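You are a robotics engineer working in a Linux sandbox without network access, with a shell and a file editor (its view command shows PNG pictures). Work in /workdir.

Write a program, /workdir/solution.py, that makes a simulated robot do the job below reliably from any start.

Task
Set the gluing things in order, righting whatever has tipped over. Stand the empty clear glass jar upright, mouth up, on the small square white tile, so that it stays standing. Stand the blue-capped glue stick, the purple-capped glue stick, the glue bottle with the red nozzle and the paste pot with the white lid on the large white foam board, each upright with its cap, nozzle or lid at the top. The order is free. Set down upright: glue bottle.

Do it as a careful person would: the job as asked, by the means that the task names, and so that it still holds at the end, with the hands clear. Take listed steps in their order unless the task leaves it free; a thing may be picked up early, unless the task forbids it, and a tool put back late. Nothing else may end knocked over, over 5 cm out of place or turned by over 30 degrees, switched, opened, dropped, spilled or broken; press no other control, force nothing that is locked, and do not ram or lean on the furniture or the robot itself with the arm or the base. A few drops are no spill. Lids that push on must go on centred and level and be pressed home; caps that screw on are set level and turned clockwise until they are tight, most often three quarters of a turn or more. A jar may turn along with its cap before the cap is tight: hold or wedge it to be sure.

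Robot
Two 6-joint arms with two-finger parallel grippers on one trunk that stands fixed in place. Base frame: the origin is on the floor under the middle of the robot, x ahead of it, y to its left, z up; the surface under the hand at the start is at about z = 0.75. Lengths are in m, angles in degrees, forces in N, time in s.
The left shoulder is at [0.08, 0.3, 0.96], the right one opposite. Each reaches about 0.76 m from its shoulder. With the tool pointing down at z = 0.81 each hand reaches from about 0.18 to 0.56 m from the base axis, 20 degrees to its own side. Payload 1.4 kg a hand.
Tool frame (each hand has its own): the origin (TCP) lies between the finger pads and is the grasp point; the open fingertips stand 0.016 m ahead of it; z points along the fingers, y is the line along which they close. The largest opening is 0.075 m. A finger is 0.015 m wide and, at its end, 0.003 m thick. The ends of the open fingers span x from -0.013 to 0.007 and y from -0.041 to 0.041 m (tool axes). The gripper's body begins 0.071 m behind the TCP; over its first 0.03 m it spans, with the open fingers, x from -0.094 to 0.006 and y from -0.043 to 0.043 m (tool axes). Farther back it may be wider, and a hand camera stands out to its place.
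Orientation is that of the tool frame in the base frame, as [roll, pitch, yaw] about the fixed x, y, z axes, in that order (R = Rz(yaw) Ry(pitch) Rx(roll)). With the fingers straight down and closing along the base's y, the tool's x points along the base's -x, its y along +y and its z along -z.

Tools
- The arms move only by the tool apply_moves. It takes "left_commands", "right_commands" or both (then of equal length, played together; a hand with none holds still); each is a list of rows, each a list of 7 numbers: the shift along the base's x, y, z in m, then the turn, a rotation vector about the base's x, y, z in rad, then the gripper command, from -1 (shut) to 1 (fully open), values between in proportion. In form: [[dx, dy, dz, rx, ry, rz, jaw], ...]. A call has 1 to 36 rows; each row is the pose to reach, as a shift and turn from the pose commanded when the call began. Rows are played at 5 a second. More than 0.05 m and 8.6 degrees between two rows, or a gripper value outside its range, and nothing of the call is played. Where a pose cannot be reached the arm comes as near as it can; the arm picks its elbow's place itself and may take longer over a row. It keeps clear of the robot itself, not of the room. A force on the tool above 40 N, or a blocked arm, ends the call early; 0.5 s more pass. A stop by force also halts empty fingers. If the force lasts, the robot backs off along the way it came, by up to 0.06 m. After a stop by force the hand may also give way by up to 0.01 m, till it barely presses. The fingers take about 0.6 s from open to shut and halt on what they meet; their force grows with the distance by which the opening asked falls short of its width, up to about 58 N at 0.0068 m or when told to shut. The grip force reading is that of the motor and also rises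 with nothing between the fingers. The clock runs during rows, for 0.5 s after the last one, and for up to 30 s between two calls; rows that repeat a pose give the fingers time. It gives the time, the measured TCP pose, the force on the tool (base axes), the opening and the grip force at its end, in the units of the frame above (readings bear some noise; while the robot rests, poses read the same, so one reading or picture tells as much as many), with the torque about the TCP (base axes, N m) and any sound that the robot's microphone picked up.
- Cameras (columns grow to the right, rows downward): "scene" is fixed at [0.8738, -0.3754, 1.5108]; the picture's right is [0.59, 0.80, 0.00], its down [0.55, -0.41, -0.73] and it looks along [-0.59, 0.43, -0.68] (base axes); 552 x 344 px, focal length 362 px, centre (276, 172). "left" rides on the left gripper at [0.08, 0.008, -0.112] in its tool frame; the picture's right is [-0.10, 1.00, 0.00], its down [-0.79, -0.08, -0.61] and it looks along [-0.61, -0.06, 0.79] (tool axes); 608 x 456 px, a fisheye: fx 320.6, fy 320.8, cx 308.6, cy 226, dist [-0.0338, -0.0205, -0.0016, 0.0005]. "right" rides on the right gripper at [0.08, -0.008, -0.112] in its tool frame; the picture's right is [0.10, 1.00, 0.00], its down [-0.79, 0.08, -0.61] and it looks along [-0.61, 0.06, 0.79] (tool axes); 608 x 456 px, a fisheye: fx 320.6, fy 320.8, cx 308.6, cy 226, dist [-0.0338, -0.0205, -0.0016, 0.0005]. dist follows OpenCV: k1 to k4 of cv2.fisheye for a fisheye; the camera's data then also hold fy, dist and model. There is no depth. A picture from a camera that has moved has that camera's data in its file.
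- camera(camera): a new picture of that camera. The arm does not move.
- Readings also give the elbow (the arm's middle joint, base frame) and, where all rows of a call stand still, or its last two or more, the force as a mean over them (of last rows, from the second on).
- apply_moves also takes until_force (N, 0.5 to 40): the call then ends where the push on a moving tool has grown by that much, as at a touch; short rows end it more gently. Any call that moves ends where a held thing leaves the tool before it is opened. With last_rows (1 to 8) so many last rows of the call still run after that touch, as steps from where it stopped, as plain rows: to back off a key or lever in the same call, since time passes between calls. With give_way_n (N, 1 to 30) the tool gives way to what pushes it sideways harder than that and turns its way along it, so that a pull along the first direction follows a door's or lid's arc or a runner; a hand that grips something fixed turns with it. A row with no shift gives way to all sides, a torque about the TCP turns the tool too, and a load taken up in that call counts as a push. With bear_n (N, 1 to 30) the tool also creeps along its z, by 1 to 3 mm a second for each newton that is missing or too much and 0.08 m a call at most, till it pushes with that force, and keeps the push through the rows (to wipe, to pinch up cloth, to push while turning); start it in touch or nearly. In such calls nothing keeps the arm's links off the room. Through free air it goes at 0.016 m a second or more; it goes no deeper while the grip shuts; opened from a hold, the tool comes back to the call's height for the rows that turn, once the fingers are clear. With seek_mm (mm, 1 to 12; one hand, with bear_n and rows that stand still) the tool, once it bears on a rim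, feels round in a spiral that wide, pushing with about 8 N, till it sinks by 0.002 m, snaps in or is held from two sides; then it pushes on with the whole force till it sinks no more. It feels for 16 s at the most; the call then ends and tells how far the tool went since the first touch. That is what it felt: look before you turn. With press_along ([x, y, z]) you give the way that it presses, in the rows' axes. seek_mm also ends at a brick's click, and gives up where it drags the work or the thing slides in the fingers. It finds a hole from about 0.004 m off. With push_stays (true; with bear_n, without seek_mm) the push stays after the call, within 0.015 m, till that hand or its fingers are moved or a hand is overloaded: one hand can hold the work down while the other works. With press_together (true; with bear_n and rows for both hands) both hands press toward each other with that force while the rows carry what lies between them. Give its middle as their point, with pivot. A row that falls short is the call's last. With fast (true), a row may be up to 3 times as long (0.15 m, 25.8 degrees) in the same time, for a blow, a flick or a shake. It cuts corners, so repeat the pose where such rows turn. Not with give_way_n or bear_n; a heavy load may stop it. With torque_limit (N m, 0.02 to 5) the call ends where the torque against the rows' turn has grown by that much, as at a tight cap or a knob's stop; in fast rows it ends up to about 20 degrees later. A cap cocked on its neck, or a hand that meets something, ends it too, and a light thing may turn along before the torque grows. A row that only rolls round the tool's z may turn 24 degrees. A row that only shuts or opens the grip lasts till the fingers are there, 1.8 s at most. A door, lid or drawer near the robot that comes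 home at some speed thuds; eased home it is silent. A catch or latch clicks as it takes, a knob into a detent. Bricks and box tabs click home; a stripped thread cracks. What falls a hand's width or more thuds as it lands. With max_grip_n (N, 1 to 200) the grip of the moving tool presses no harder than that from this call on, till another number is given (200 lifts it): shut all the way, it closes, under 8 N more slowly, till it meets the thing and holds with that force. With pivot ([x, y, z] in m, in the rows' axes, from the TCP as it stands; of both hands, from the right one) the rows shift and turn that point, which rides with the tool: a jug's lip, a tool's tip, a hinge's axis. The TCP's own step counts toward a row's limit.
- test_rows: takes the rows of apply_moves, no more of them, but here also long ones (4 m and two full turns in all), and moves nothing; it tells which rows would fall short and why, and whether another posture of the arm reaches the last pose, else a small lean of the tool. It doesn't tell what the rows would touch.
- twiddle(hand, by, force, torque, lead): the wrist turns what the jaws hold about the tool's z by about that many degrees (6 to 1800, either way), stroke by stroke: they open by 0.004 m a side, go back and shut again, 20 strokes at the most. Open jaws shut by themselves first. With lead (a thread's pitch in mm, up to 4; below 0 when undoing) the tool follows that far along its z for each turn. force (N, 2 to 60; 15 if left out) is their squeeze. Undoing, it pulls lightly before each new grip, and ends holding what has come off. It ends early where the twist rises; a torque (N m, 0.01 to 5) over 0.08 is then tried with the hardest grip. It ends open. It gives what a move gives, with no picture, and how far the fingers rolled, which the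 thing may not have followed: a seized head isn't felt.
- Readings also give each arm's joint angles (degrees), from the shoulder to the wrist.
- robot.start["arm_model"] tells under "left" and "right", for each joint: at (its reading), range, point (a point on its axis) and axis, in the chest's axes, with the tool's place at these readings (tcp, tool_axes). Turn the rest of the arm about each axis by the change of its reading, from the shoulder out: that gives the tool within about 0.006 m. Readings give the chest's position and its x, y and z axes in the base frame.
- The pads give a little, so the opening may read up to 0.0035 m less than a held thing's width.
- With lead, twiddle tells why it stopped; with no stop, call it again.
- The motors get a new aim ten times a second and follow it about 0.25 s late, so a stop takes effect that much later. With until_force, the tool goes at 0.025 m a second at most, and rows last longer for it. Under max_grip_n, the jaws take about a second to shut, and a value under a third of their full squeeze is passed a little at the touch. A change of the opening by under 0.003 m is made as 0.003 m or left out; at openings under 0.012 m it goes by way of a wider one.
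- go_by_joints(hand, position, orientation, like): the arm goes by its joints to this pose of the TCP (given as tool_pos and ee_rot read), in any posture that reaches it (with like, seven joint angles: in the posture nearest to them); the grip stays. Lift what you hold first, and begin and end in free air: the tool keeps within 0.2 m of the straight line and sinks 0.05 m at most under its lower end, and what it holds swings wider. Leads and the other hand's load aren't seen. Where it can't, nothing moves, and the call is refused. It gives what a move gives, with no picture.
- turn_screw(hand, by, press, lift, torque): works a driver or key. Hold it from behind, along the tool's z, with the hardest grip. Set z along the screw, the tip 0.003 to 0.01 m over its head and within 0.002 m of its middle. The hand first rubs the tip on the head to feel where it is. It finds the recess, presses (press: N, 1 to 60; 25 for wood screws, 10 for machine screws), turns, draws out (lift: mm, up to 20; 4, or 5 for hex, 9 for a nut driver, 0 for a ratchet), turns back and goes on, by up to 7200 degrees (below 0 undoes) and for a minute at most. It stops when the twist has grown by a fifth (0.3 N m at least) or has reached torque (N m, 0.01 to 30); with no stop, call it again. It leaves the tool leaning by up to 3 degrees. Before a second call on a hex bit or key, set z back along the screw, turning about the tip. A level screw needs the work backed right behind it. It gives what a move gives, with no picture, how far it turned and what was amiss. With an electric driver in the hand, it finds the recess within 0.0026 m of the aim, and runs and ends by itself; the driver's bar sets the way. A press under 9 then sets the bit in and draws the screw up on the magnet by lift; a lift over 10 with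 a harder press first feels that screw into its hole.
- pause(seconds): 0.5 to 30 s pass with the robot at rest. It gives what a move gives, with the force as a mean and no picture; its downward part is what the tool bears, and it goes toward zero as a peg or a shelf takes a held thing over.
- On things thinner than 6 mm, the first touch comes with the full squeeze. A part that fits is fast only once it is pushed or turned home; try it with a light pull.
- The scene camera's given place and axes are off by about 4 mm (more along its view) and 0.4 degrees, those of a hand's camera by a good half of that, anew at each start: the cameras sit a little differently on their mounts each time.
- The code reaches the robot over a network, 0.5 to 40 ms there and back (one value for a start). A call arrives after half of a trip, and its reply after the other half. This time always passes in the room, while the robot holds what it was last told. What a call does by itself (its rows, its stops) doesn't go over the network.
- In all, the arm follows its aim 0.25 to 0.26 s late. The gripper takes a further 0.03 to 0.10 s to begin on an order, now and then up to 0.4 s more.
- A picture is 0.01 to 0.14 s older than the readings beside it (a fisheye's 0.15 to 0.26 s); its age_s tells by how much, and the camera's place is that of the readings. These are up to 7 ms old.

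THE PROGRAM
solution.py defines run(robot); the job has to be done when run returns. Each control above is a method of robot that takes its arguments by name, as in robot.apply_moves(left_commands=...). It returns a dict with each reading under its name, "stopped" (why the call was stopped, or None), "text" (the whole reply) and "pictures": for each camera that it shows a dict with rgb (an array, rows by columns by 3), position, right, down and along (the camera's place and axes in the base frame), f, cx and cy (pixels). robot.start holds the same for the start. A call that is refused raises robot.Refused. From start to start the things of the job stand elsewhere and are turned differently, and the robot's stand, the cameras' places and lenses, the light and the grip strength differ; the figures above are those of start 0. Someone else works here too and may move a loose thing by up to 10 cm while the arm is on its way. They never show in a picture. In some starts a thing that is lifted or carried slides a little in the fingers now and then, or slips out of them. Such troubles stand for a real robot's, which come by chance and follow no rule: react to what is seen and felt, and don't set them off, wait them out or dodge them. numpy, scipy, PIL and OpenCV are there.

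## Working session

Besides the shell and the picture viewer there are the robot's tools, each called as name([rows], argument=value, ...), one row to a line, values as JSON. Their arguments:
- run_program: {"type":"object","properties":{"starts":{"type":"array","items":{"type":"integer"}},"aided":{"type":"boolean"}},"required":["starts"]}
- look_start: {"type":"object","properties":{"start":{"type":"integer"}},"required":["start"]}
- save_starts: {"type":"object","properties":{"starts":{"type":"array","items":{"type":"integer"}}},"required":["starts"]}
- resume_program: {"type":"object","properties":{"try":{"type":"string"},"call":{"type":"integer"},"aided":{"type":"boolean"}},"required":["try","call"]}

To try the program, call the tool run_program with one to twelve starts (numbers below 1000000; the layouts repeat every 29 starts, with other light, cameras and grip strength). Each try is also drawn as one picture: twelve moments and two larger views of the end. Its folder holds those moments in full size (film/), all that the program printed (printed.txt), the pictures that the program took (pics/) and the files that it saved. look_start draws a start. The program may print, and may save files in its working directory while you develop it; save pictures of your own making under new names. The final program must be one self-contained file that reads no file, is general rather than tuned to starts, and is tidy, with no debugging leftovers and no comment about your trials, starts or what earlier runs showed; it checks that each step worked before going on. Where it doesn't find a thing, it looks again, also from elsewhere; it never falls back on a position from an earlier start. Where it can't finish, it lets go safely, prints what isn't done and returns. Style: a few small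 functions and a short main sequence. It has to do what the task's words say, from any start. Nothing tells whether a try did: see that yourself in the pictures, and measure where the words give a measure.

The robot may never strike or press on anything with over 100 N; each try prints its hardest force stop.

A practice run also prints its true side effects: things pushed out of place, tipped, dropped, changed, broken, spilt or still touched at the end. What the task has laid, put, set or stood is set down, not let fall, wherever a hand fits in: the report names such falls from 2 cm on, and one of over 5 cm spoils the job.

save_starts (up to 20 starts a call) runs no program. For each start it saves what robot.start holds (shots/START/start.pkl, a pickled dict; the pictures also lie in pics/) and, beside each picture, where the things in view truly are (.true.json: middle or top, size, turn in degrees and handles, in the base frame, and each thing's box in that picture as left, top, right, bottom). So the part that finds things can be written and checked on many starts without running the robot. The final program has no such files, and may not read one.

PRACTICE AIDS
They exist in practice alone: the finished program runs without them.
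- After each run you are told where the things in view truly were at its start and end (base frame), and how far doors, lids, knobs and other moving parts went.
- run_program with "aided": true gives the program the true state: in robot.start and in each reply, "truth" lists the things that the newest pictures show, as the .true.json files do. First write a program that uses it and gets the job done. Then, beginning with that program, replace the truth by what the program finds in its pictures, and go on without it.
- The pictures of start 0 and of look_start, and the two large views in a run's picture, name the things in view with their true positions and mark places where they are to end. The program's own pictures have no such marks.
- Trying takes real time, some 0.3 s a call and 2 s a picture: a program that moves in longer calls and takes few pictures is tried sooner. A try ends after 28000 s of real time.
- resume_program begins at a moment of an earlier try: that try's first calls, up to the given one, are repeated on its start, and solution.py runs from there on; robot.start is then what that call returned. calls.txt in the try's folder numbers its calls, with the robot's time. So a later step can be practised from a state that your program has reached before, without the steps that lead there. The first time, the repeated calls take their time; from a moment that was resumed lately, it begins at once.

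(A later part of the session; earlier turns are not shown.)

run_program(starts=[68,72,75,79,63,64,65,66], aided=false)

```text
start 68: the program ran to its end; ended at 672 s after 336 calls; force stops 0; side effects: none; picture: runs/025_start68/film.png
truly, at the start (base frame, m): rinsing jar middle [0.541, 0.351, 0.782], turned -89.0 degrees; drip tile middle [0.389, 0.256, 0.753], turned 77.0 degrees; white glue bottle middle [0.504, 0.1, 0.837], turned 129.0 degrees; foam base board top [0.38, -0.07, 0.755], turned -90.0 degrees; glue stick middle [0.53, -0.11, 0.791], turned -90.0 degrees; glue stick middle [0.55, -0.02, 0.791], turned -90.0 degrees; paste pot middle [0.39, 0.13, 0.775], turned -90.0 degrees; paper swim ring middle [0.58, -0.285, 0.75], its own corners [[0.569, -0.274, 0.75], [0.569, -0.296, 0.75], [0.591, -0.296, 0.75], [0.591, -0.274, 0.75]], 100% lying open; glue stick cap middle [0.53, -0.11, 0.822], turned -90.0 degrees; paper swim ring middle [0.585, -0.215, 0.75], its own corners [[0.574, -0.204, 0.75], [0.574, -0.226, 0.75], [0.596, -0.226, 0.75], [0.596, -0.204, 0.75]], 100% lying open; blue glue stick knob middle [0.53, -0.11, 0.756], turned to -0.0 degrees (shut 0.0, open 720.0); foam base board middle [0.38, -0.07, 0.752], turned -90.0 degrees; paint pot lid middle [0.43, 0.35, 0.797], turned -90.0 degrees; wooden parasol stand middle [0.65, -0.245, 0.763], turned -90.0 degrees; paint pot middle [0.43, 0.35, 0.775], turned -90.0 degrees; glue stick cap middle [0.55, -0.02, 0.822], turned -90.0 degrees
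truly, at the end (base frame, m): rinsing jar middle [0.39, 0.254, 0.8], turned -34.0 degrees; drip tile middle [0.389, 0.256, 0.753], turned 77.0 degrees; white glue bottle middle [0.383, -0.005, 0.842], turned 20.0 degrees; glue stick middle [0.418, -0.144, 0.796], turned -149.0 degrees; glue stick middle [0.416, -0.073, 0.796], turned -60.0 degrees; paint pot lid middle [0.43, 0.35, 0.797], turned -90.0 degrees; paint pot middle [0.43, 0.35, 0.775], turned -90.0 degrees
truly, parts that move: blue glue stick knob turns from 0 (shut) to 720 (open) degrees: -0 at the start, -0 to -0 on the way, 0 at the end; purple glue stick knob turns from 0 (shut) to 720 (open) degrees: -0 at the start, -0 to -0 on the way, 0 at the end; black binder clip jaw turns from 0 (shut) to 38 (open) degrees: -0 at the start, -0 to -0 on the way, -0 at the end; black binder clip upper wire turns from 0 (shut) to 160 (open) degrees: -0 at the start, -0 to -0 on the way, -0 at the end; black binder clip lower wire turns from 0 (shut) to 160 (open) degrees: -0 at the start, -0 to -0 on the way, -0 at the end
All things stand in their places.

start 72: the program ran to its end; ended at 2779 s after 964 calls; force stops 0; side effects: none; picture: runs/025_start72/film.png
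truly, at the start (base frame, m): rinsing jar middle [0.541, 0.317, 0.782], turned -89.0 degrees; drip tile middle [0.431, 0.214, 0.753], turned -81.0 degrees; white glue bottle middle [0.502, 0.073, 0.837], turned 78.0 degrees; foam base board top [0.38, -0.104, 0.755], turned -90.0 degrees; glue stick middle [0.53, -0.144, 0.791], turned -90.0 degrees; glue stick middle [0.55, -0.054, 0.791], turned -90.0 degrees; paste pot middle [0.39, 0.096, 0.775], turned -90.0 degrees; glue stick cap middle [0.53, -0.144, 0.822], turned -90.0 degrees; paper swim ring middle [0.58, -0.335, 0.75], its own corners [[0.569, -0.324, 0.75], [0.569, -0.346, 0.75], [0.591, -0.346, 0.75], [0.591, -0.324, 0.75]], 100% lying open; paper swim ring middle [0.585, -0.265, 0.75], its own corners [[0.574, -0.254, 0.75], [0.574, -0.276, 0.75], [0.596, -0.276, 0.75], [0.596, -0.254, 0.75]], 100% lying open; foam base board middle [0.38, -0.104, 0.752], turned -90.0 degrees; blue glue stick knob middle [0.53, -0.144, 0.756], turned to -0.0 degrees (shut 0.0, open 720.0); paint pot lid middle [0.43, 0.316, 0.797], turned -90.0 degrees; wooden parasol stand middle [0.65, -0.295, 0.763], turned -90.0 degrees; paint pot middle [0.43, 0.316, 0.775], turned -90.0 degrees; glue stick cap middle [0.55, -0.054, 0.822], turned -90.0 degrees
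truly, at the end (base frame, m): rinsing jar middle [0.541, 0.317, 0.782], turned -89.0 degrees; drip tile middle [0.431, 0.214, 0.753], turned -81.0 degrees; white glue bottle middle [0.502, 0.073, 0.837], turned 78.0 degrees; foam base board top [0.38, -0.104, 0.755], turned -90.0 degrees; glue stick middle [0.53, -0.144, 0.791], turned -90.0 degrees; glue stick middle [0.55, -0.054, 0.791], turned -90.0 degrees; paste pot middle [0.39, 0.096, 0.775], turned -90.0 degrees; paint pot lid middle [0.43, 0.316, 0.797], turned -90.0 degrees; paint pot middle [0.43, 0.316, 0.775], turned -90.0 degrees; paper swim ring middle [0.58, -0.335, 0.75], its own corners [[0.569, -0.324, 0.75], [0.569, -0.346, 0.75], [0.591, -0.346, 0.75], [0.591, -0.324, 0.75]], 100% lying open
truly, parts that move: blue glue stick knob turns from 0 (shut) to 720 (open) degrees: -0 at the start, -0 to -0 on the way, -0 at the end; purple glue stick knob turns from 0 (shut) to 720 (open) degrees: -0 at the start, -0 to -0 on the way, -0 at the end; black binder clip jaw turns from 0 (shut) to 38 (open) degrees: -0 at the start, -0 to -0 on the way, -0 at the end; black binder clip upper wire turns from 0 (shut) to 160 (open) degrees: -0 at the start, -0 to -0 on the way, -0 at the end
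The bottle was not found.
The blue stick was not found.
The purple stick was not found.
The tile was not found.
The paste pot was not found.
The paint pot was not found.
The jar was not found.
The bottle was not found.
The blue stick was not found.
The purple stick was not found.
The tile was not found.
The paste pot was not found.
The paint pot was not found.
The jar was not found.
Not done: blue stick, purple stick, paste pot, bottle, jar

start 75: the program ran to its end; ended at 719 s after 368 calls; force stops 0; side effects: none; picture: runs/025_start75/film.png
truly, at the start (base frame, m): rinsing jar middle [0.591, 0.351, 0.782], turned -89.0 degrees; drip tile middle [0.389, 0.278, 0.753], turned -36.0 degrees; white glue bottle middle [0.546, 0.156, 0.837], turned 98.0 degrees; foam base board top [0.43, -0.07, 0.755], turned -90.0 degrees; glue stick middle [0.58, -0.11, 0.791], turned -90.0 degrees; glue stick middle [0.6, -0.02, 0.791], turned -90.0 degrees; paste pot middle [0.44, 0.13, 0.775], turned -90.0 degrees; foam base board middle [0.43, -0.07, 0.752], turned -90.0 degrees; paper swim ring middle [0.63, -0.285, 0.75], its own corners [[0.619, -0.274, 0.75], [0.619, -0.296, 0.75], [0.641, -0.296, 0.75], [0.641, -0.274, 0.75]], 100% lying open; glue stick cap middle [0.58, -0.11, 0.822], turned -90.0 degrees; paper swim ring middle [0.635, -0.215, 0.75], its own corners [[0.624, -0.204, 0.75], [0.624, -0.226, 0.75], [0.646, -0.226, 0.75], [0.646, -0.204, 0.75]], 100% lying open; blue glue stick knob middle [0.58, -0.11, 0.756], turned to -0.0 degrees (shut 0.0, open 720.0); paint pot lid middle [0.48, 0.35, 0.797], turned -90.0 degrees; paint pot middle [0.48, 0.35, 0.775], turned -90.0 degrees; wooden parasol stand middle [0.7, -0.245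, 0.763], turned -90.0 degrees; glue stick cap middle [0.6, -0.02, 0.822], turned -90.0 degrees
truly, at the end (base frame, m): rinsing jar middle [0.39, 0.283, 0.8], turned -158.0 degrees; drip tile middle [0.389, 0.278, 0.753], turned -36.0 degrees; white glue bottle middle [0.474, 0.0, 0.842], turned 65.0 degrees; foam base board top [0.43, -0.07, 0.755], turned -90.0 degrees; glue stick middle [0.472, -0.145, 0.796], turned -134.0 degrees; glue stick middle [0.433, -0.071, 0.796], turned -135.0 degrees; paste pot middle [0.393, -0.037, 0.78], turned -90.0 degrees; paint pot lid middle [0.48, 0.35, 0.797], turned -90.0 degrees; paint pot middle [0.48, 0.35, 0.775], turned -90.0 degrees
truly, parts that move: blue glue stick knob turns from 0 (shut) to 720 (open) degrees: -0 at the start, -0 to -0 on the way, 0 at the end; purple glue stick knob turns from 0 (shut) to 720 (open) degrees: -0 at the start, -0 to -0 on the way, 0 at the end; black binder clip jaw turns from 0 (shut) to 38 (open) degrees: -0 at the start, -0 to -0 on the way, -0 at the end; black binder clip upper wire turns from 0 (shut) to 160 (open) degrees: -0 at the start, -0 to -0 on the way, -0 at the end
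Looking again, since stopped in row 5 (left hand): the held thing left the tool; the commanded pose is now the measured one.
All things stand in their places.

start 79: the program ran to its end; ended at 1033 s after 486 calls; force stops 0; side effects: none; picture: runs/025_start79/film.png
truly, at the start (base frame, m): rinsing jar middle [0.541, 0.395, 0.782], turned -89.0 degrees; drip tile middle [0.316, 0.313, 0.753], turned -123.0 degrees; white glue bottle middle [0.465, 0.181, 0.837], turned 95.0 degrees; foam base board top [0.38, -0.026, 0.755], turned -90.0 degrees; glue stick middle [0.53, -0.066, 0.791], turned -90.0 degrees; glue stick middle [0.55, 0.024, 0.791], turned -90.0 degrees; paste pot middle [0.39, 0.174, 0.775], turned -90.0 degrees; paper swim ring middle [0.58, -0.285, 0.75], its own corners [[0.569, -0.274, 0.75], [0.569, -0.296, 0.75], [0.591, -0.296, 0.75], [0.591, -0.274, 0.75]], 100% lying open; paper swim ring middle [0.585, -0.215, 0.75], its own corners [[0.574, -0.204, 0.75], [0.574, -0.226, 0.75], [0.596, -0.226, 0.75], [0.596, -0.204, 0.75]], 100% lying open; glue stick cap middle [0.53, -0.066, 0.822], turned -90.0 degrees; wooden parasol stand middle [0.65, -0.245, 0.763], turned -90.0 degrees; paint pot lid middle [0.43, 0.394, 0.797], turned -90.0 degrees; blue glue stick knob middle [0.53, -0.066, 0.756], turned to -0.0 degrees (shut 0.0, open 720.0); foam base board middle [0.38, -0.026, 0.752], turned -90.0 degrees; paint pot middle [0.43, 0.394, 0.775], turned -90.0 degrees; glue stick cap middle [0.55, 0.024, 0.822], turned -90.0 degrees
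truly, at the end (base frame, m): rinsing jar middle [0.313, 0.317, 0.8], turned -146.0 degrees; drip tile middle [0.316, 0.313, 0.753], turned -123.0 degrees; white glue bottle middle [0.379, 0.044, 0.842], turned 68.0 degrees; glue stick middle [0.419, -0.097, 0.796], turned -91.0 degrees; glue stick middle [0.419, -0.039, 0.796], turned -122.0 degrees; paste pot middle [0.346, -0.042, 0.78], turned -151.0 degrees; paint pot lid middle [0.43, 0.394, 0.797], turned -90.0 degrees; paint pot middle [0.43, 0.394, 0.775], turned -90.0 degrees
truly, parts that move: blue glue stick knob turns from 0 (shut) to 720 (open) degrees: -0 at the start, -0 to -0 on the way, 0 at the end; purple glue stick knob turns from 0 (shut) to 720 (open) degrees: -0 at the start, -0 to -0 on the way, 0 at the end; black binder clip jaw turns from 0 (shut) to 38 (open) degrees: -0 at the start, -0 to -0 on the way, -0 at the end; black binder clip upper wire turns from 0 (shut) to 160 (open) degrees: -0 at the start, -0 to -0 on the way, -0 at the end; black binder clip lower wire turns from 0 (shut) to 160 (open) degrees: -0 at the start, -0 to -0 on the way, -0 at the end
Looking again, since the paste pot is not seen in its place.
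Looking again, since stopped in row 11 (left hand): the held thing left the tool; the commanded pose is now the measured one.
Looking again, since stopped in row 1 (left hand): the held thing left the tool; the commanded pose is now the measured one.
Looking again, since stopped in row 5 (left hand): the held thing left the tool; the commanded pose is now the measured one.
All things stand in their places.

start 63: the program ran to its end; ended at 971 s after 446 calls; force stops 0; side effects: none; picture: runs/025_start63/film.png
truly, at the start (base frame, m): rinsing jar middle [0.715, 0.092, 0.782], turned -134.0 degrees; drip tile middle [0.554, 0.125, 0.753], turned -93.0 degrees; white glue bottle middle [0.497, -0.083, 0.837], turned 17.0 degrees; foam base board top [0.304, -0.092, 0.755], turned -135.0 degrees; glue stick middle [0.382, -0.226, 0.791], turned -135.0 degrees; glue stick middle [0.46, -0.177, 0.791], turned -135.0 degrees; paste pot middle [0.453, 0.042, 0.775], turned -135.0 degrees; glue stick cap middle [0.382, -0.226, 0.822], turned -135.0 degrees; blue glue stick knob middle [0.382, -0.226, 0.756], turned to -0.0 degrees (shut 0.0, open 720.0); glue stick cap middle [0.46, -0.177, 0.822], turned -135.0 degrees; paper swim ring middle [0.524, -0.315, 0.75], its own corners [[0.524, -0.299, 0.75], [0.509, -0.315, 0.75], [0.524, -0.33, 0.75], [0.54, -0.315, 0.75]], 100% lying open; paper air bed middle [0.529, -0.314, 0.75], its own corners [[0.521, -0.299, 0.75], [0.512, -0.317, 0.75], [0.541, -0.33, 0.75], [0.549, -0.313, 0.75]], 100% lying open; paper swim ring middle [0.297, -0.389, 0.75], its own corners [[0.297, -0.373, 0.75], [0.282, -0.389, 0.75], [0.297, -0.404, 0.75], [0.312, -0.389, 0.75]], 100% lying open; purple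 glue stick knob middle [0.46, -0.177, 0.756], turned to -0.0 degrees (shut 0.0, open 720.0); wooden parasol stand middle [0.322, -0.456, 0.763], turned -135.0 degrees; paper parasol middle [0.556, -0.38, 0.774], turned -120.0 degrees
truly, at the end (base frame, m): rinsing jar middle [0.557, 0.124, 0.8], turned -140.0 degrees; drip tile middle [0.554, 0.125, 0.753], turned -93.0 degrees; white glue bottle middle [0.36, -0.043, 0.842], turned 104.0 degrees; foam base board top [0.304, -0.092, 0.755], turned -135.0 degrees; glue stick middle [0.278, -0.172, 0.796], turned -90.0 degrees; glue stick middle [0.329, -0.117, 0.796], turned -16.0 degrees; paste pot middle [0.291, -0.055, 0.78], turned -143.0 degrees; hot glue rod middle [0.315, -0.671, 0.868], slid to 0.0 (shut 0.0, open 0.045); glue gun switch middle [0.291, -0.703, 0.889], slid to 0.0 (shut 0.0, open 0.008); hot glue gun middle [0.262, -0.742, 0.818], turned -127.0 degrees; glue gun trigger middle [0.268, -0.733, 0.831], slid to -0.0 (shut 0.0, open 0.01); wooden parasol stand middle [0.322, -0.456, 0.763], turned -135.0 degrees; paper swim ring middle [0.244, -0.435, 0.75], its own corners [[0.244, -0.419, 0.75], [0.229, -0.435, 0.75], [0.244, -0.45, 0.75], [0.259, -0.435, 0.75]], 100% lying open; paper swim ring middle [0.297, -0.389, 0.75], its own corners [[0.297, -0.373, 0.75], [0.282, -0.389, 0.75], [0.297, -0.404, 0.75], [0.312, -0.389, 0.75]], 100% lying open; wiping cloth middle [0.477, -0.625, 0.751], its own corners [[0.479, -0.509, 0.751], [0.368, -0.619, 0.751], [0.474, -0.733, 0.751], [0.585, -0.623, 0.751]], 100% lying open; paste brush middle [0.343, -0.824, 0.754], turned -137.0 degrees
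truly, parts that move: blue glue stick knob turns from 0 (shut) to 720 (open) degrees: -0 at the start, -0 to -0 on the way, -0 at the end; purple glue stick knob turns from 0 (shut) to 720 (open) degrees: -0 at the start, -0 to -0 on the way, -0 at the end; hot glue rod slides from 0 (shut) to 45 (open) mm: 0 at the start, 0 to 0 on the way, 0 at the end; black binder clip jaw turns from 0 (shut) to 38 (open) degrees: -0 at the start, -0 to -0 on the way, -0 at the end; black binder clip upper wire turns from 0 (shut) to 160 (open) degrees: -0 at the start, -0 to -0 on the way, -0 at the end; glue gun switch slides from 0 (shut) to 8 (open) mm: 0 at the start, 0 to 0 on the way, 0 at the end; black binder clip lower wire turns from 0 (shut) to 160 (open) degrees: -0 at the start, -0 to -0 on the way, -0 at the end; glue gun trigger slides from 0 (shut) to 10 (open) mm: -0 at the start, -0 to -0 on the way, -0 at the end
Looking again, since stopped in row 19 (left hand): the held thing left the tool; the commanded pose is now the measured one.
Looking again, since stopped in row 19 (right hand): the held thing left the tool; the commanded pose is now the measured one.
Looking again, since the fingers don't hold the jar well.
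All things stand in their places.

start 64: the program ran to its end; ended at 850 s after 406 calls; force stops 0; side effects: none; picture: runs/025_start64/film.png
truly, at the start (base frame, m): rinsing jar middle [0.541, 0.225, 0.782], turned -89.0 degrees; drip tile middle [0.336, 0.221, 0.753], turned 89.0 degrees; white glue bottle middle [0.466, 0.008, 0.837], turned -53.0 degrees; foam base board top [0.38, -0.196, 0.755], turned -90.0 degrees; glue stick middle [0.53, -0.236, 0.791], turned -90.0 degrees; glue stick middle [0.55, -0.146, 0.791], turned -90.0 degrees; paste pot middle [0.39, 0.004, 0.775], turned -90.0 degrees; paint pot lid middle [0.43, 0.224, 0.797], turned -90.0 degrees; paint pot middle [0.43, 0.224, 0.775], turned -90.0 degrees; glue stick cap middle [0.53, -0.236, 0.822], turned -90.0 degrees; foam base board middle [0.38, -0.196, 0.752], turned -90.0 degrees; blue glue stick knob middle [0.53, -0.236, 0.756], turned to -0.0 degrees (shut 0.0, open 720.0); glue stick cap middle [0.55, -0.146, 0.822], turned -90.0 degrees; paper swim ring middle [0.58, -0.285, 0.75], its own corners [[0.569, -0.274, 0.75], [0.569, -0.296, 0.75], [0.591, -0.296, 0.75], [0.591, -0.274, 0.75]], 100% lying open; paper swim ring middle [0.585, -0.215, 0.75], its own corners [[0.574, -0.204, 0.75], [0.574, -0.226, 0.75], [0.596, -0.226, 0.75], [0.596, -0.204, 0.75]], 100% lying open; wooden parasol stand middle [0.65, -0.245, 0.763], turned -90.0 degrees
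truly, at the end (base frame, m): rinsing jar middle [0.338, 0.229, 0.8], turned 62.0 degrees; drip tile middle [0.336, 0.221, 0.753], turned 89.0 degrees; white glue bottle middle [0.382, -0.124, 0.842], turned -30.0 degrees; foam base board top [0.381, -0.196, 0.755], turned -90.0 degrees; glue stick middle [0.416, -0.273, 0.796], turned -61.0 degrees; glue stick middle [0.417, -0.203, 0.796], turned -60.0 degrees; paste pot middle [0.348, -0.206, 0.78], turned -120.0 degrees; glue stick cap middle [0.416, -0.273, 0.827], turned -61.0 degrees; blue glue stick knob middle [0.416, -0.273, 0.761], turned to -0.0 degrees (shut 0.0, open 720.0); paste pot lid middle [0.348, -0.206, 0.802], turned -120.0 degrees; glue stick cap middle [0.417, -0.203, 0.827], turned -60.0 degrees; paint pot lid middle [0.43, 0.224, 0.797], turned -90.0 degrees; paint pot middle [0.43, 0.224, 0.775], turned -90.0 degrees
truly, parts that move: blue glue stick knob turns from 0 (shut) to 720 (open) degrees: -0 at the start, -0 to -0 on the way, -0 at the end; hot glue rod slides from 0 (shut) to 45 (open) mm: 0 at the start, 0 to 0 on the way, 0 at the end; purple glue stick knob turns from 0 (shut) to 720 (open) degrees: -0 at the start, -0 to 0.1 on the way, -0 at the end; black binder clip jaw turns from 0 (shut) to 38 (open) degrees: -0 at the start, -0 to -0 on the way, -0 at the end; black binder clip upper wire turns from 0 (shut) to 160 (open) degrees: -0 at the start, -0 to -0 on the way, -0 at the end; black binder clip lower wire turns from 0 (shut) to 160 (open) degrees: -0 at the start, -0 to -0 on the way, -0 at the end
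Looking again, since the jar has moved.
Looking again, since the jar has come down off its place.
All things stand in their places.

start 65: the program ran to its end; ended at 760 s after 376 calls; force stops 0; side effects: none; picture: runs/025_start65/film.png
truly, at the start (base frame, m): rinsing jar middle [0.491, 0.288, 0.782], turned -89.0 degrees; drip tile middle [0.274, 0.25, 0.753], turned -19.0 degrees; white glue bottle middle [0.423, 0.06, 0.837], turned -130.0 degrees; foam base board top [0.33, -0.133, 0.755], turned -90.0 degrees; glue stick middle [0.48, -0.173, 0.791], turned -90.0 degrees; glue stick middle [0.5, -0.083, 0.791], turned -90.0 degrees; paste pot middle [0.34, 0.067, 0.775], turned -90.0 degrees; glue stick cap middle [0.48, -0.173, 0.822], turned -90.0 degrees; paper swim ring middle [0.53, -0.335, 0.75], its own corners [[0.519, -0.324, 0.75], [0.519, -0.346, 0.75], [0.541, -0.346, 0.75], [0.541, -0.324, 0.75]], 100% lying open; paper swim ring middle [0.535, -0.265, 0.75], its own corners [[0.524, -0.254, 0.75], [0.524, -0.276, 0.75], [0.546, -0.276, 0.75], [0.546, -0.254, 0.75]], 100% lying open; blue glue stick knob middle [0.48, -0.173, 0.756], turned to -0.0 degrees (shut 0.0, open 720.0); foam base board middle [0.33, -0.133, 0.752], turned -90.0 degrees; wooden parasol stand middle [0.6, -0.295, 0.763], turned -90.0 degrees; glue stick cap middle [0.5, -0.083, 0.822], turned -90.0 degrees; purple glue stick knob middle [0.5, -0.083, 0.756], turned to -0.0 degrees (shut 0.0, open 720.0); paint pot lid middle [0.38, 0.287, 0.797], turned -90.0 degrees
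truly, at the end (base frame, m): rinsing jar middle [0.272, 0.249, 0.8], turned -155.0 degrees; drip tile middle [0.274, 0.25, 0.753], turned -19.0 degrees; white glue bottle middle [0.331, -0.067, 0.842], turned -165.0 degrees; foam base board top [0.331, -0.133, 0.755], turned -90.0 degrees; glue stick middle [0.368, -0.208, 0.796], turned -179.0 degrees; glue stick middle [0.367, -0.139, 0.796], turned -30.0 degrees; paste pot middle [0.294, -0.134, 0.78], turned -105.0 degrees; paint pot lid middle [0.38, 0.287, 0.797], turned -90.0 degrees; paint pot middle [0.38, 0.287, 0.775], turned -90.0 degrees; glue stick cap middle [0.368, -0.208, 0.827], turned -179.0 degrees; craft paper sheet middle [0.612, 0.535, 0.75], its own corners [[0.511, 0.614, 0.75], [0.503, 0.467, 0.75], [0.713, 0.456, 0.75], [0.721, 0.603, 0.75]], 100% lying open; paper swim ring middle [0.53, -0.335, 0.75], its own corners [[0.519, -0.324, 0.75], [0.519, -0.346, 0.75], [0.541, -0.346, 0.75], [0.541, -0.324, 0.75]], 100% lying open; blue glue stick knob middle [0.368, -0.208, 0.761], turned to -0.0 degrees (shut 0.0, open 720.0)
truly, parts that move: blue glue stick knob turns from 0 (shut) to 720 (open) degrees: -0 at the start, -0 to -0 on the way, -0 at the end; purple glue stick knob turns from 0 (shut) to 720 (open) degrees: -0 at the start, -0 to 0.1 on the way, 0.1 at the end; black binder clip jaw turns from 0 (shut) to 38 (open) degrees: -0 at the start, -0 to -0 on the way, -0 at the end; black binder clip upper wire turns from 0 (shut) to 160 (open) degrees: -0 at the start, -0 to -0 on the way, -0 at the end; black binder clip lower wire turns from 0 (shut) to 160 (open) degrees: -0 at the start, -0 to -0 on the way, -0 at the end; hot glue rod slides from 0 (shut) to 45 (open) mm: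 0 at the start, 0 to 0 on the way, 0 at the end; glue gun switch slides from 0 (shut) to 8 (open) mm: 0 at the start, 0 to 0 on the way, 0 at the end
Looking again, since the jar has shifted in the fingers.
All things stand in their places.

start 66: the program ran to its end; ended at 755 s after 384 calls; force stops 0; side effects: none; picture: runs/025_start66/film.png
truly, at the start (base frame, m): rinsing jar middle [0.591, 0.246, 0.782], turned -89.0 degrees; drip tile middle [0.37, 0.158, 0.753], turned -159.0 degrees; white glue bottle middle [0.551, 0.074, 0.837], turned 108.0 degrees; foam base board top [0.43, -0.175, 0.755], turned -90.0 degrees; glue stick middle [0.58, -0.215, 0.791], turned -90.0 degrees; glue stick middle [0.6, -0.125, 0.791], turned -90.0 degrees; paste pot middle [0.44, 0.025, 0.775], turned -90.0 degrees; paint pot lid middle [0.48, 0.245, 0.797], turned -90.0 degrees; paint pot middle [0.48, 0.245, 0.775], turned -90.0 degrees; foam base board middle [0.43, -0.175, 0.752], turned -90.0 degrees; glue stick cap middle [0.58, -0.215, 0.822], turned -90.0 degrees; blue glue stick knob middle [0.58, -0.215, 0.756], turned to -0.0 degrees (shut 0.0, open 720.0); paper swim ring middle [0.635, -0.315, 0.75], its own corners [[0.624, -0.304, 0.75], [0.624, -0.326, 0.75], [0.646, -0.326, 0.75], [0.646, -0.304, 0.75]], 100% lying open; glue stick cap middle [0.6, -0.125, 0.822], turned -90.0 degrees; paper swim ring middle [0.63, -0.385, 0.75], its own corners [[0.619, -0.374, 0.75], [0.619, -0.396, 0.75], [0.641, -0.396, 0.75], [0.641, -0.374, 0.75]], 100% lying open; paste pot lid middle [0.44, 0.025, 0.797], turned -90.0 degrees
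truly, at the end (base frame, m): rinsing jar middle [0.37, 0.162, 0.8], turned -168.0 degrees; drip tile middle [0.37, 0.158, 0.753], turned -159.0 degrees; white glue bottle middle [0.435, -0.11, 0.842], turned 44.0 degrees; foam base board top [0.431, -0.175, 0.755], turned -90.0 degrees; glue stick middle [0.468, -0.248, 0.796], turned -149.0 degrees; glue stick middle [0.466, -0.181, 0.796], turned -150.0 degrees; paste pot middle [0.398, -0.185, 0.78], turned -105.0 degrees; glue stick cap middle [0.468, -0.248, 0.827], turned -149.0 degrees; paint pot lid middle [0.48, 0.245, 0.797], turned -90.0 degrees; blue glue stick knob middle [0.468, -0.248, 0.761], turned to -0.0 degrees (shut 0.0, open 720.0); paste pot lid middle [0.398, -0.185, 0.802], turned -105.0 degrees
truly, parts that move: blue glue stick knob turns from 0 (shut) to 720 (open) degrees: -0 at the start, -0 to -0 on the way, -0 at the end; purple glue stick knob turns from 0 (shut) to 720 (open) degrees: -0 at the start, -0 to -0 on the way, -0 at the end; black binder clip jaw turns from 0 (shut) to 38 (open) degrees: -0 at the start, -0 to -0 on the way, -0 at the end; black binder clip upper wire turns from 0 (shut) to 160 (open) degrees: -0 at the start, -0 to -0 on the way, -0 at the end
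Looking again, since stopped in row 5 (left hand): the held thing left the tool; the commanded pose is now the measured one.
All things stand in their places.
```

View /workdir/runs/025_start72/film.png

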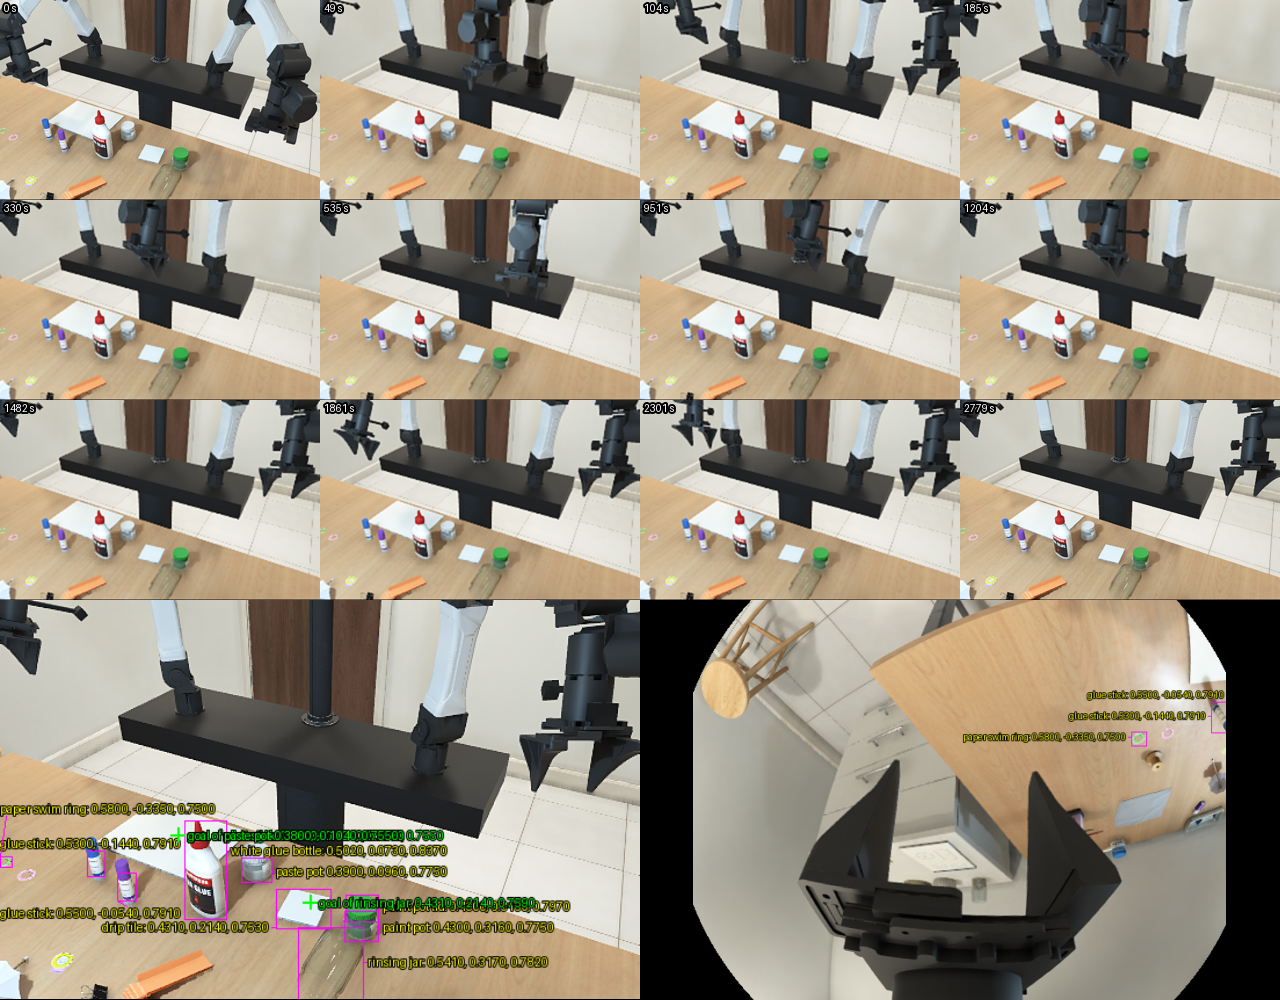

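```bash
cd /workdir && ls runs/025_start72 runs/025_start72/pics | head -50; ls runs/025_start72/pics | wc -l; head -c 2500 runs/025_start72/calls.txt; cat dev/replay.py
```

```text
runs/025_start72:
calls.txt
film
film.png
pics
printed.txt
solution.py

runs/025_start72/pics:
000_left.json
000_left.png
000_right.json
000_right.png
000_scene.json
000_scene.png
008_scene.json
008_scene.png
014_left.json
014_left.png
017_left.json
017_left.png
021_left.json
021_left.png
025_left.json
025_left.png
031_left.json
031_left.png
039_right.json
039_right.png
047_right.json
047_right.png
053_right.json
053_right.png
057_right.json
057_right.png
062_right.json
062_right.png
068_left.json
068_left.png
071_left.json
071_left.png
075_left.json
075_left.png
080_right.json
080_right.png
083_right.json
083_right.png
087_right.json
087_right.png
092_left.json
570
1 2.6 s apply_moves
2 5.3 s apply_moves
3 8.0 s apply_moves
4 12.4 s apply_moves
5 13.4 s pause
6 13.4 s camera
7 19.5 s apply_moves
8 25.2 s apply_moves
9 26.2 s pause
10 26.2 s camera
11 28.7 s apply_moves
12 29.7 s pause
13 29.7 s camera
14 34.4 s apply_moves
15 35.4 s pause
16 35.4 s camera
17 42.5 s apply_moves
18 43.5 s pause
19 43.5 s camera
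20 48.6 s apply_moves
21 53.5 s apply_moves
22 54.6 s pause
23 54.6 s camera
24 59.2 s apply_moves
25 63.6 s apply_moves
26 68.3 s apply_moves
27 73.1 s apply_moves
28 74.1 s pause
29 74.1 s camera
30 80.2 s apply_moves
31 86.2 s apply_moves
32 91.9 s apply_moves
33 92.9 s pause
34 92.9 s camera
35 98.1 s apply_moves
36 102.8 s apply_moves
37 103.9 s pause
38 103.9 s camera
39 108.3 s apply_moves
40 109.3 s pause
41 109.4 s camera
42 114.4 s apply_moves
43 119.4 s apply_moves
44 120.4 s pause
45 120.4 s camera
46 128.1 s apply_moves
47 139.2 s apply_moves
48 140.2 s pause
49 140.3 s camera
50 143.5 s apply_moves
51 144.6 s pause
52 144.6 s camera
53 147.8 s apply_moves
54 148.8 s pause
55 148.9 s camera
56 152.3 s apply_moves
57 159.5 s apply_moves
58 160.5 s pause
59 160.6 s camera
60 163.6 s apply_moves
61 164.6 s pause
62 164.7 s camera
63 167.7 s apply_moves
64 168.7 s pause
65 168.8 s camera
66 172.2 s apply_moves
67 184.9 s apply_moves
68 185.9 s pause
69 185.9 s camera
70 188.4 s apply_moves
71 189.4 s pause
72 189.4 s camera
73 192.5 s apply_moves
74 193.5 s pause
75 193.5 s camera
76 196.8 s apply_moves
77 203.6 s apply_moves
78 204.6 s pause
79 204.6 s camera
80 207.1 s apply_moves
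81 208.1 s pause
82 208.1 s camera
83 211.2 s apply_moves
84 212.2 s pause
85 212.2 s camera
86 215.5 s apply_moves
87 230.8 s apply_moves
88 231.8 s pause
89 231.8 s camera
90 234.5 s apply_moves
91 235.5 s pause
92 235.5 s camera
93 238.6 s apply_moves
94 239.6 s pause
95 239.6 s camera
96 243.1 s apply_moves
97 249.9 s apply_moves
98 250.9 s pause
99 250.9 s camera
100 253.3 s apply_moves
101 254.4 s pause
102 254.4 s camera
103 257.4 s apply_moves
104 258.5 s pause
105 258.5 s camera
106 261.9 s apply_moves
107 283.2 s apply_moves
108 284.2 s pause
109 284.2 s camera
110 287.4 s apply_moves
111 288.4 s pause
112 288.4 s camera
113 291.6 s apply_moves
114 292.7 s pause
115 292.7 s camera
116 296.1 s apply_moves
117 303.5 s apply_moves
118 304.6 s pause
119 304.6 s camera
120 307.6 s apply_moves
121 308.6 s pause
122 308.7 s camera
123 311.9 s apply_moves
124 312.9 s pause
125 312.9 s camera
126 316.4 s apply_moves
127 330import os; os.environ["OMP_NUM_THREADS"]=os.environ["OPENBLAS_NUM_THREADS"]="1"
import sys,time
from lay import *
from core import *
import core
from tplan import d
WANT=lambda i:True
class Log:
    """runs/<name>: entries (method, kwargs, reply), pictures filled in from pics/"""
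    def __init__(s,name):
        s.dir='/workdir/runs/'+name; s.log=pickle.load(open(s.dir+'/log.pkl','rb')); s.start=s.log[0][2]; s.n=int(name.split('start')[1])
        s.files=dict(zip([i for i,e in enumerate(s.log) if e[0]=='camera'],sorted(glob.glob(s.dir+'/pics/*.png'),key=lambda f:int(os.path.basename(f).split('_')[0]))[3:]))
        s.truth0=poses(truth(s.n%29))
    def picture(s,i):
        cam=s.log[i][1]['camera']; p=dict(s.log[i][2]['pictures'][cam]); p['rgb']=cv2.imread(s.files[i])[:,:,::-1].copy(); return cam,p
    def views(s,b,upto=None):
        out=[]
        for i,(m,kw,r) in enumerate(s.log[:upto]):
            if 'left_tool_pos' in r:
                for a in b.arms: a.note(r)
            if m=='camera' and (len(out)<11 or WANT(i)):
                cam,p=s.picture(i); v=View(p,{'left':b.arms[0],'right':b.arms[1]}.get(cam),b.arms); v.rgb=p['rgb']; v.i=i; v.truth=r.get('truth'); out.append(v)
        return out
def draw(v,things,col=(0,255,0),img=None):
    img=v.rgb[:,:,::-1].copy() if img is None else img
    for n,p in things.items():
        for part in SHAPES[n]:
            pts,_,L=outline(part,p[None],v.eye)
            for q in v.project(pts[0][L[0]!=0]):
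                if abs(q).max()<2000: cv2.circle(img,(int(round(q[0])),int(round(q[1]))),0,col,-1)
    return img
def sheet(imgs,path,cols=4,scale=1):
    imgs=[cv2.copyMakeBorder(i,0,456-i.shape[0],0,608-i.shape[1],0) for i in imgs]
    while len(imgs)%cols: imgs.append(0*imgs[0])
    im=np.vstack([np.hstack(imgs[i:i+cols]) for i in range(0,len(imgs),cols)])
    cv2.imwrite('/workdir/view/'+path,cv2.resize(im,None,fx=scale,fy=scale,interpolation=cv2.INTER_AREA))
```

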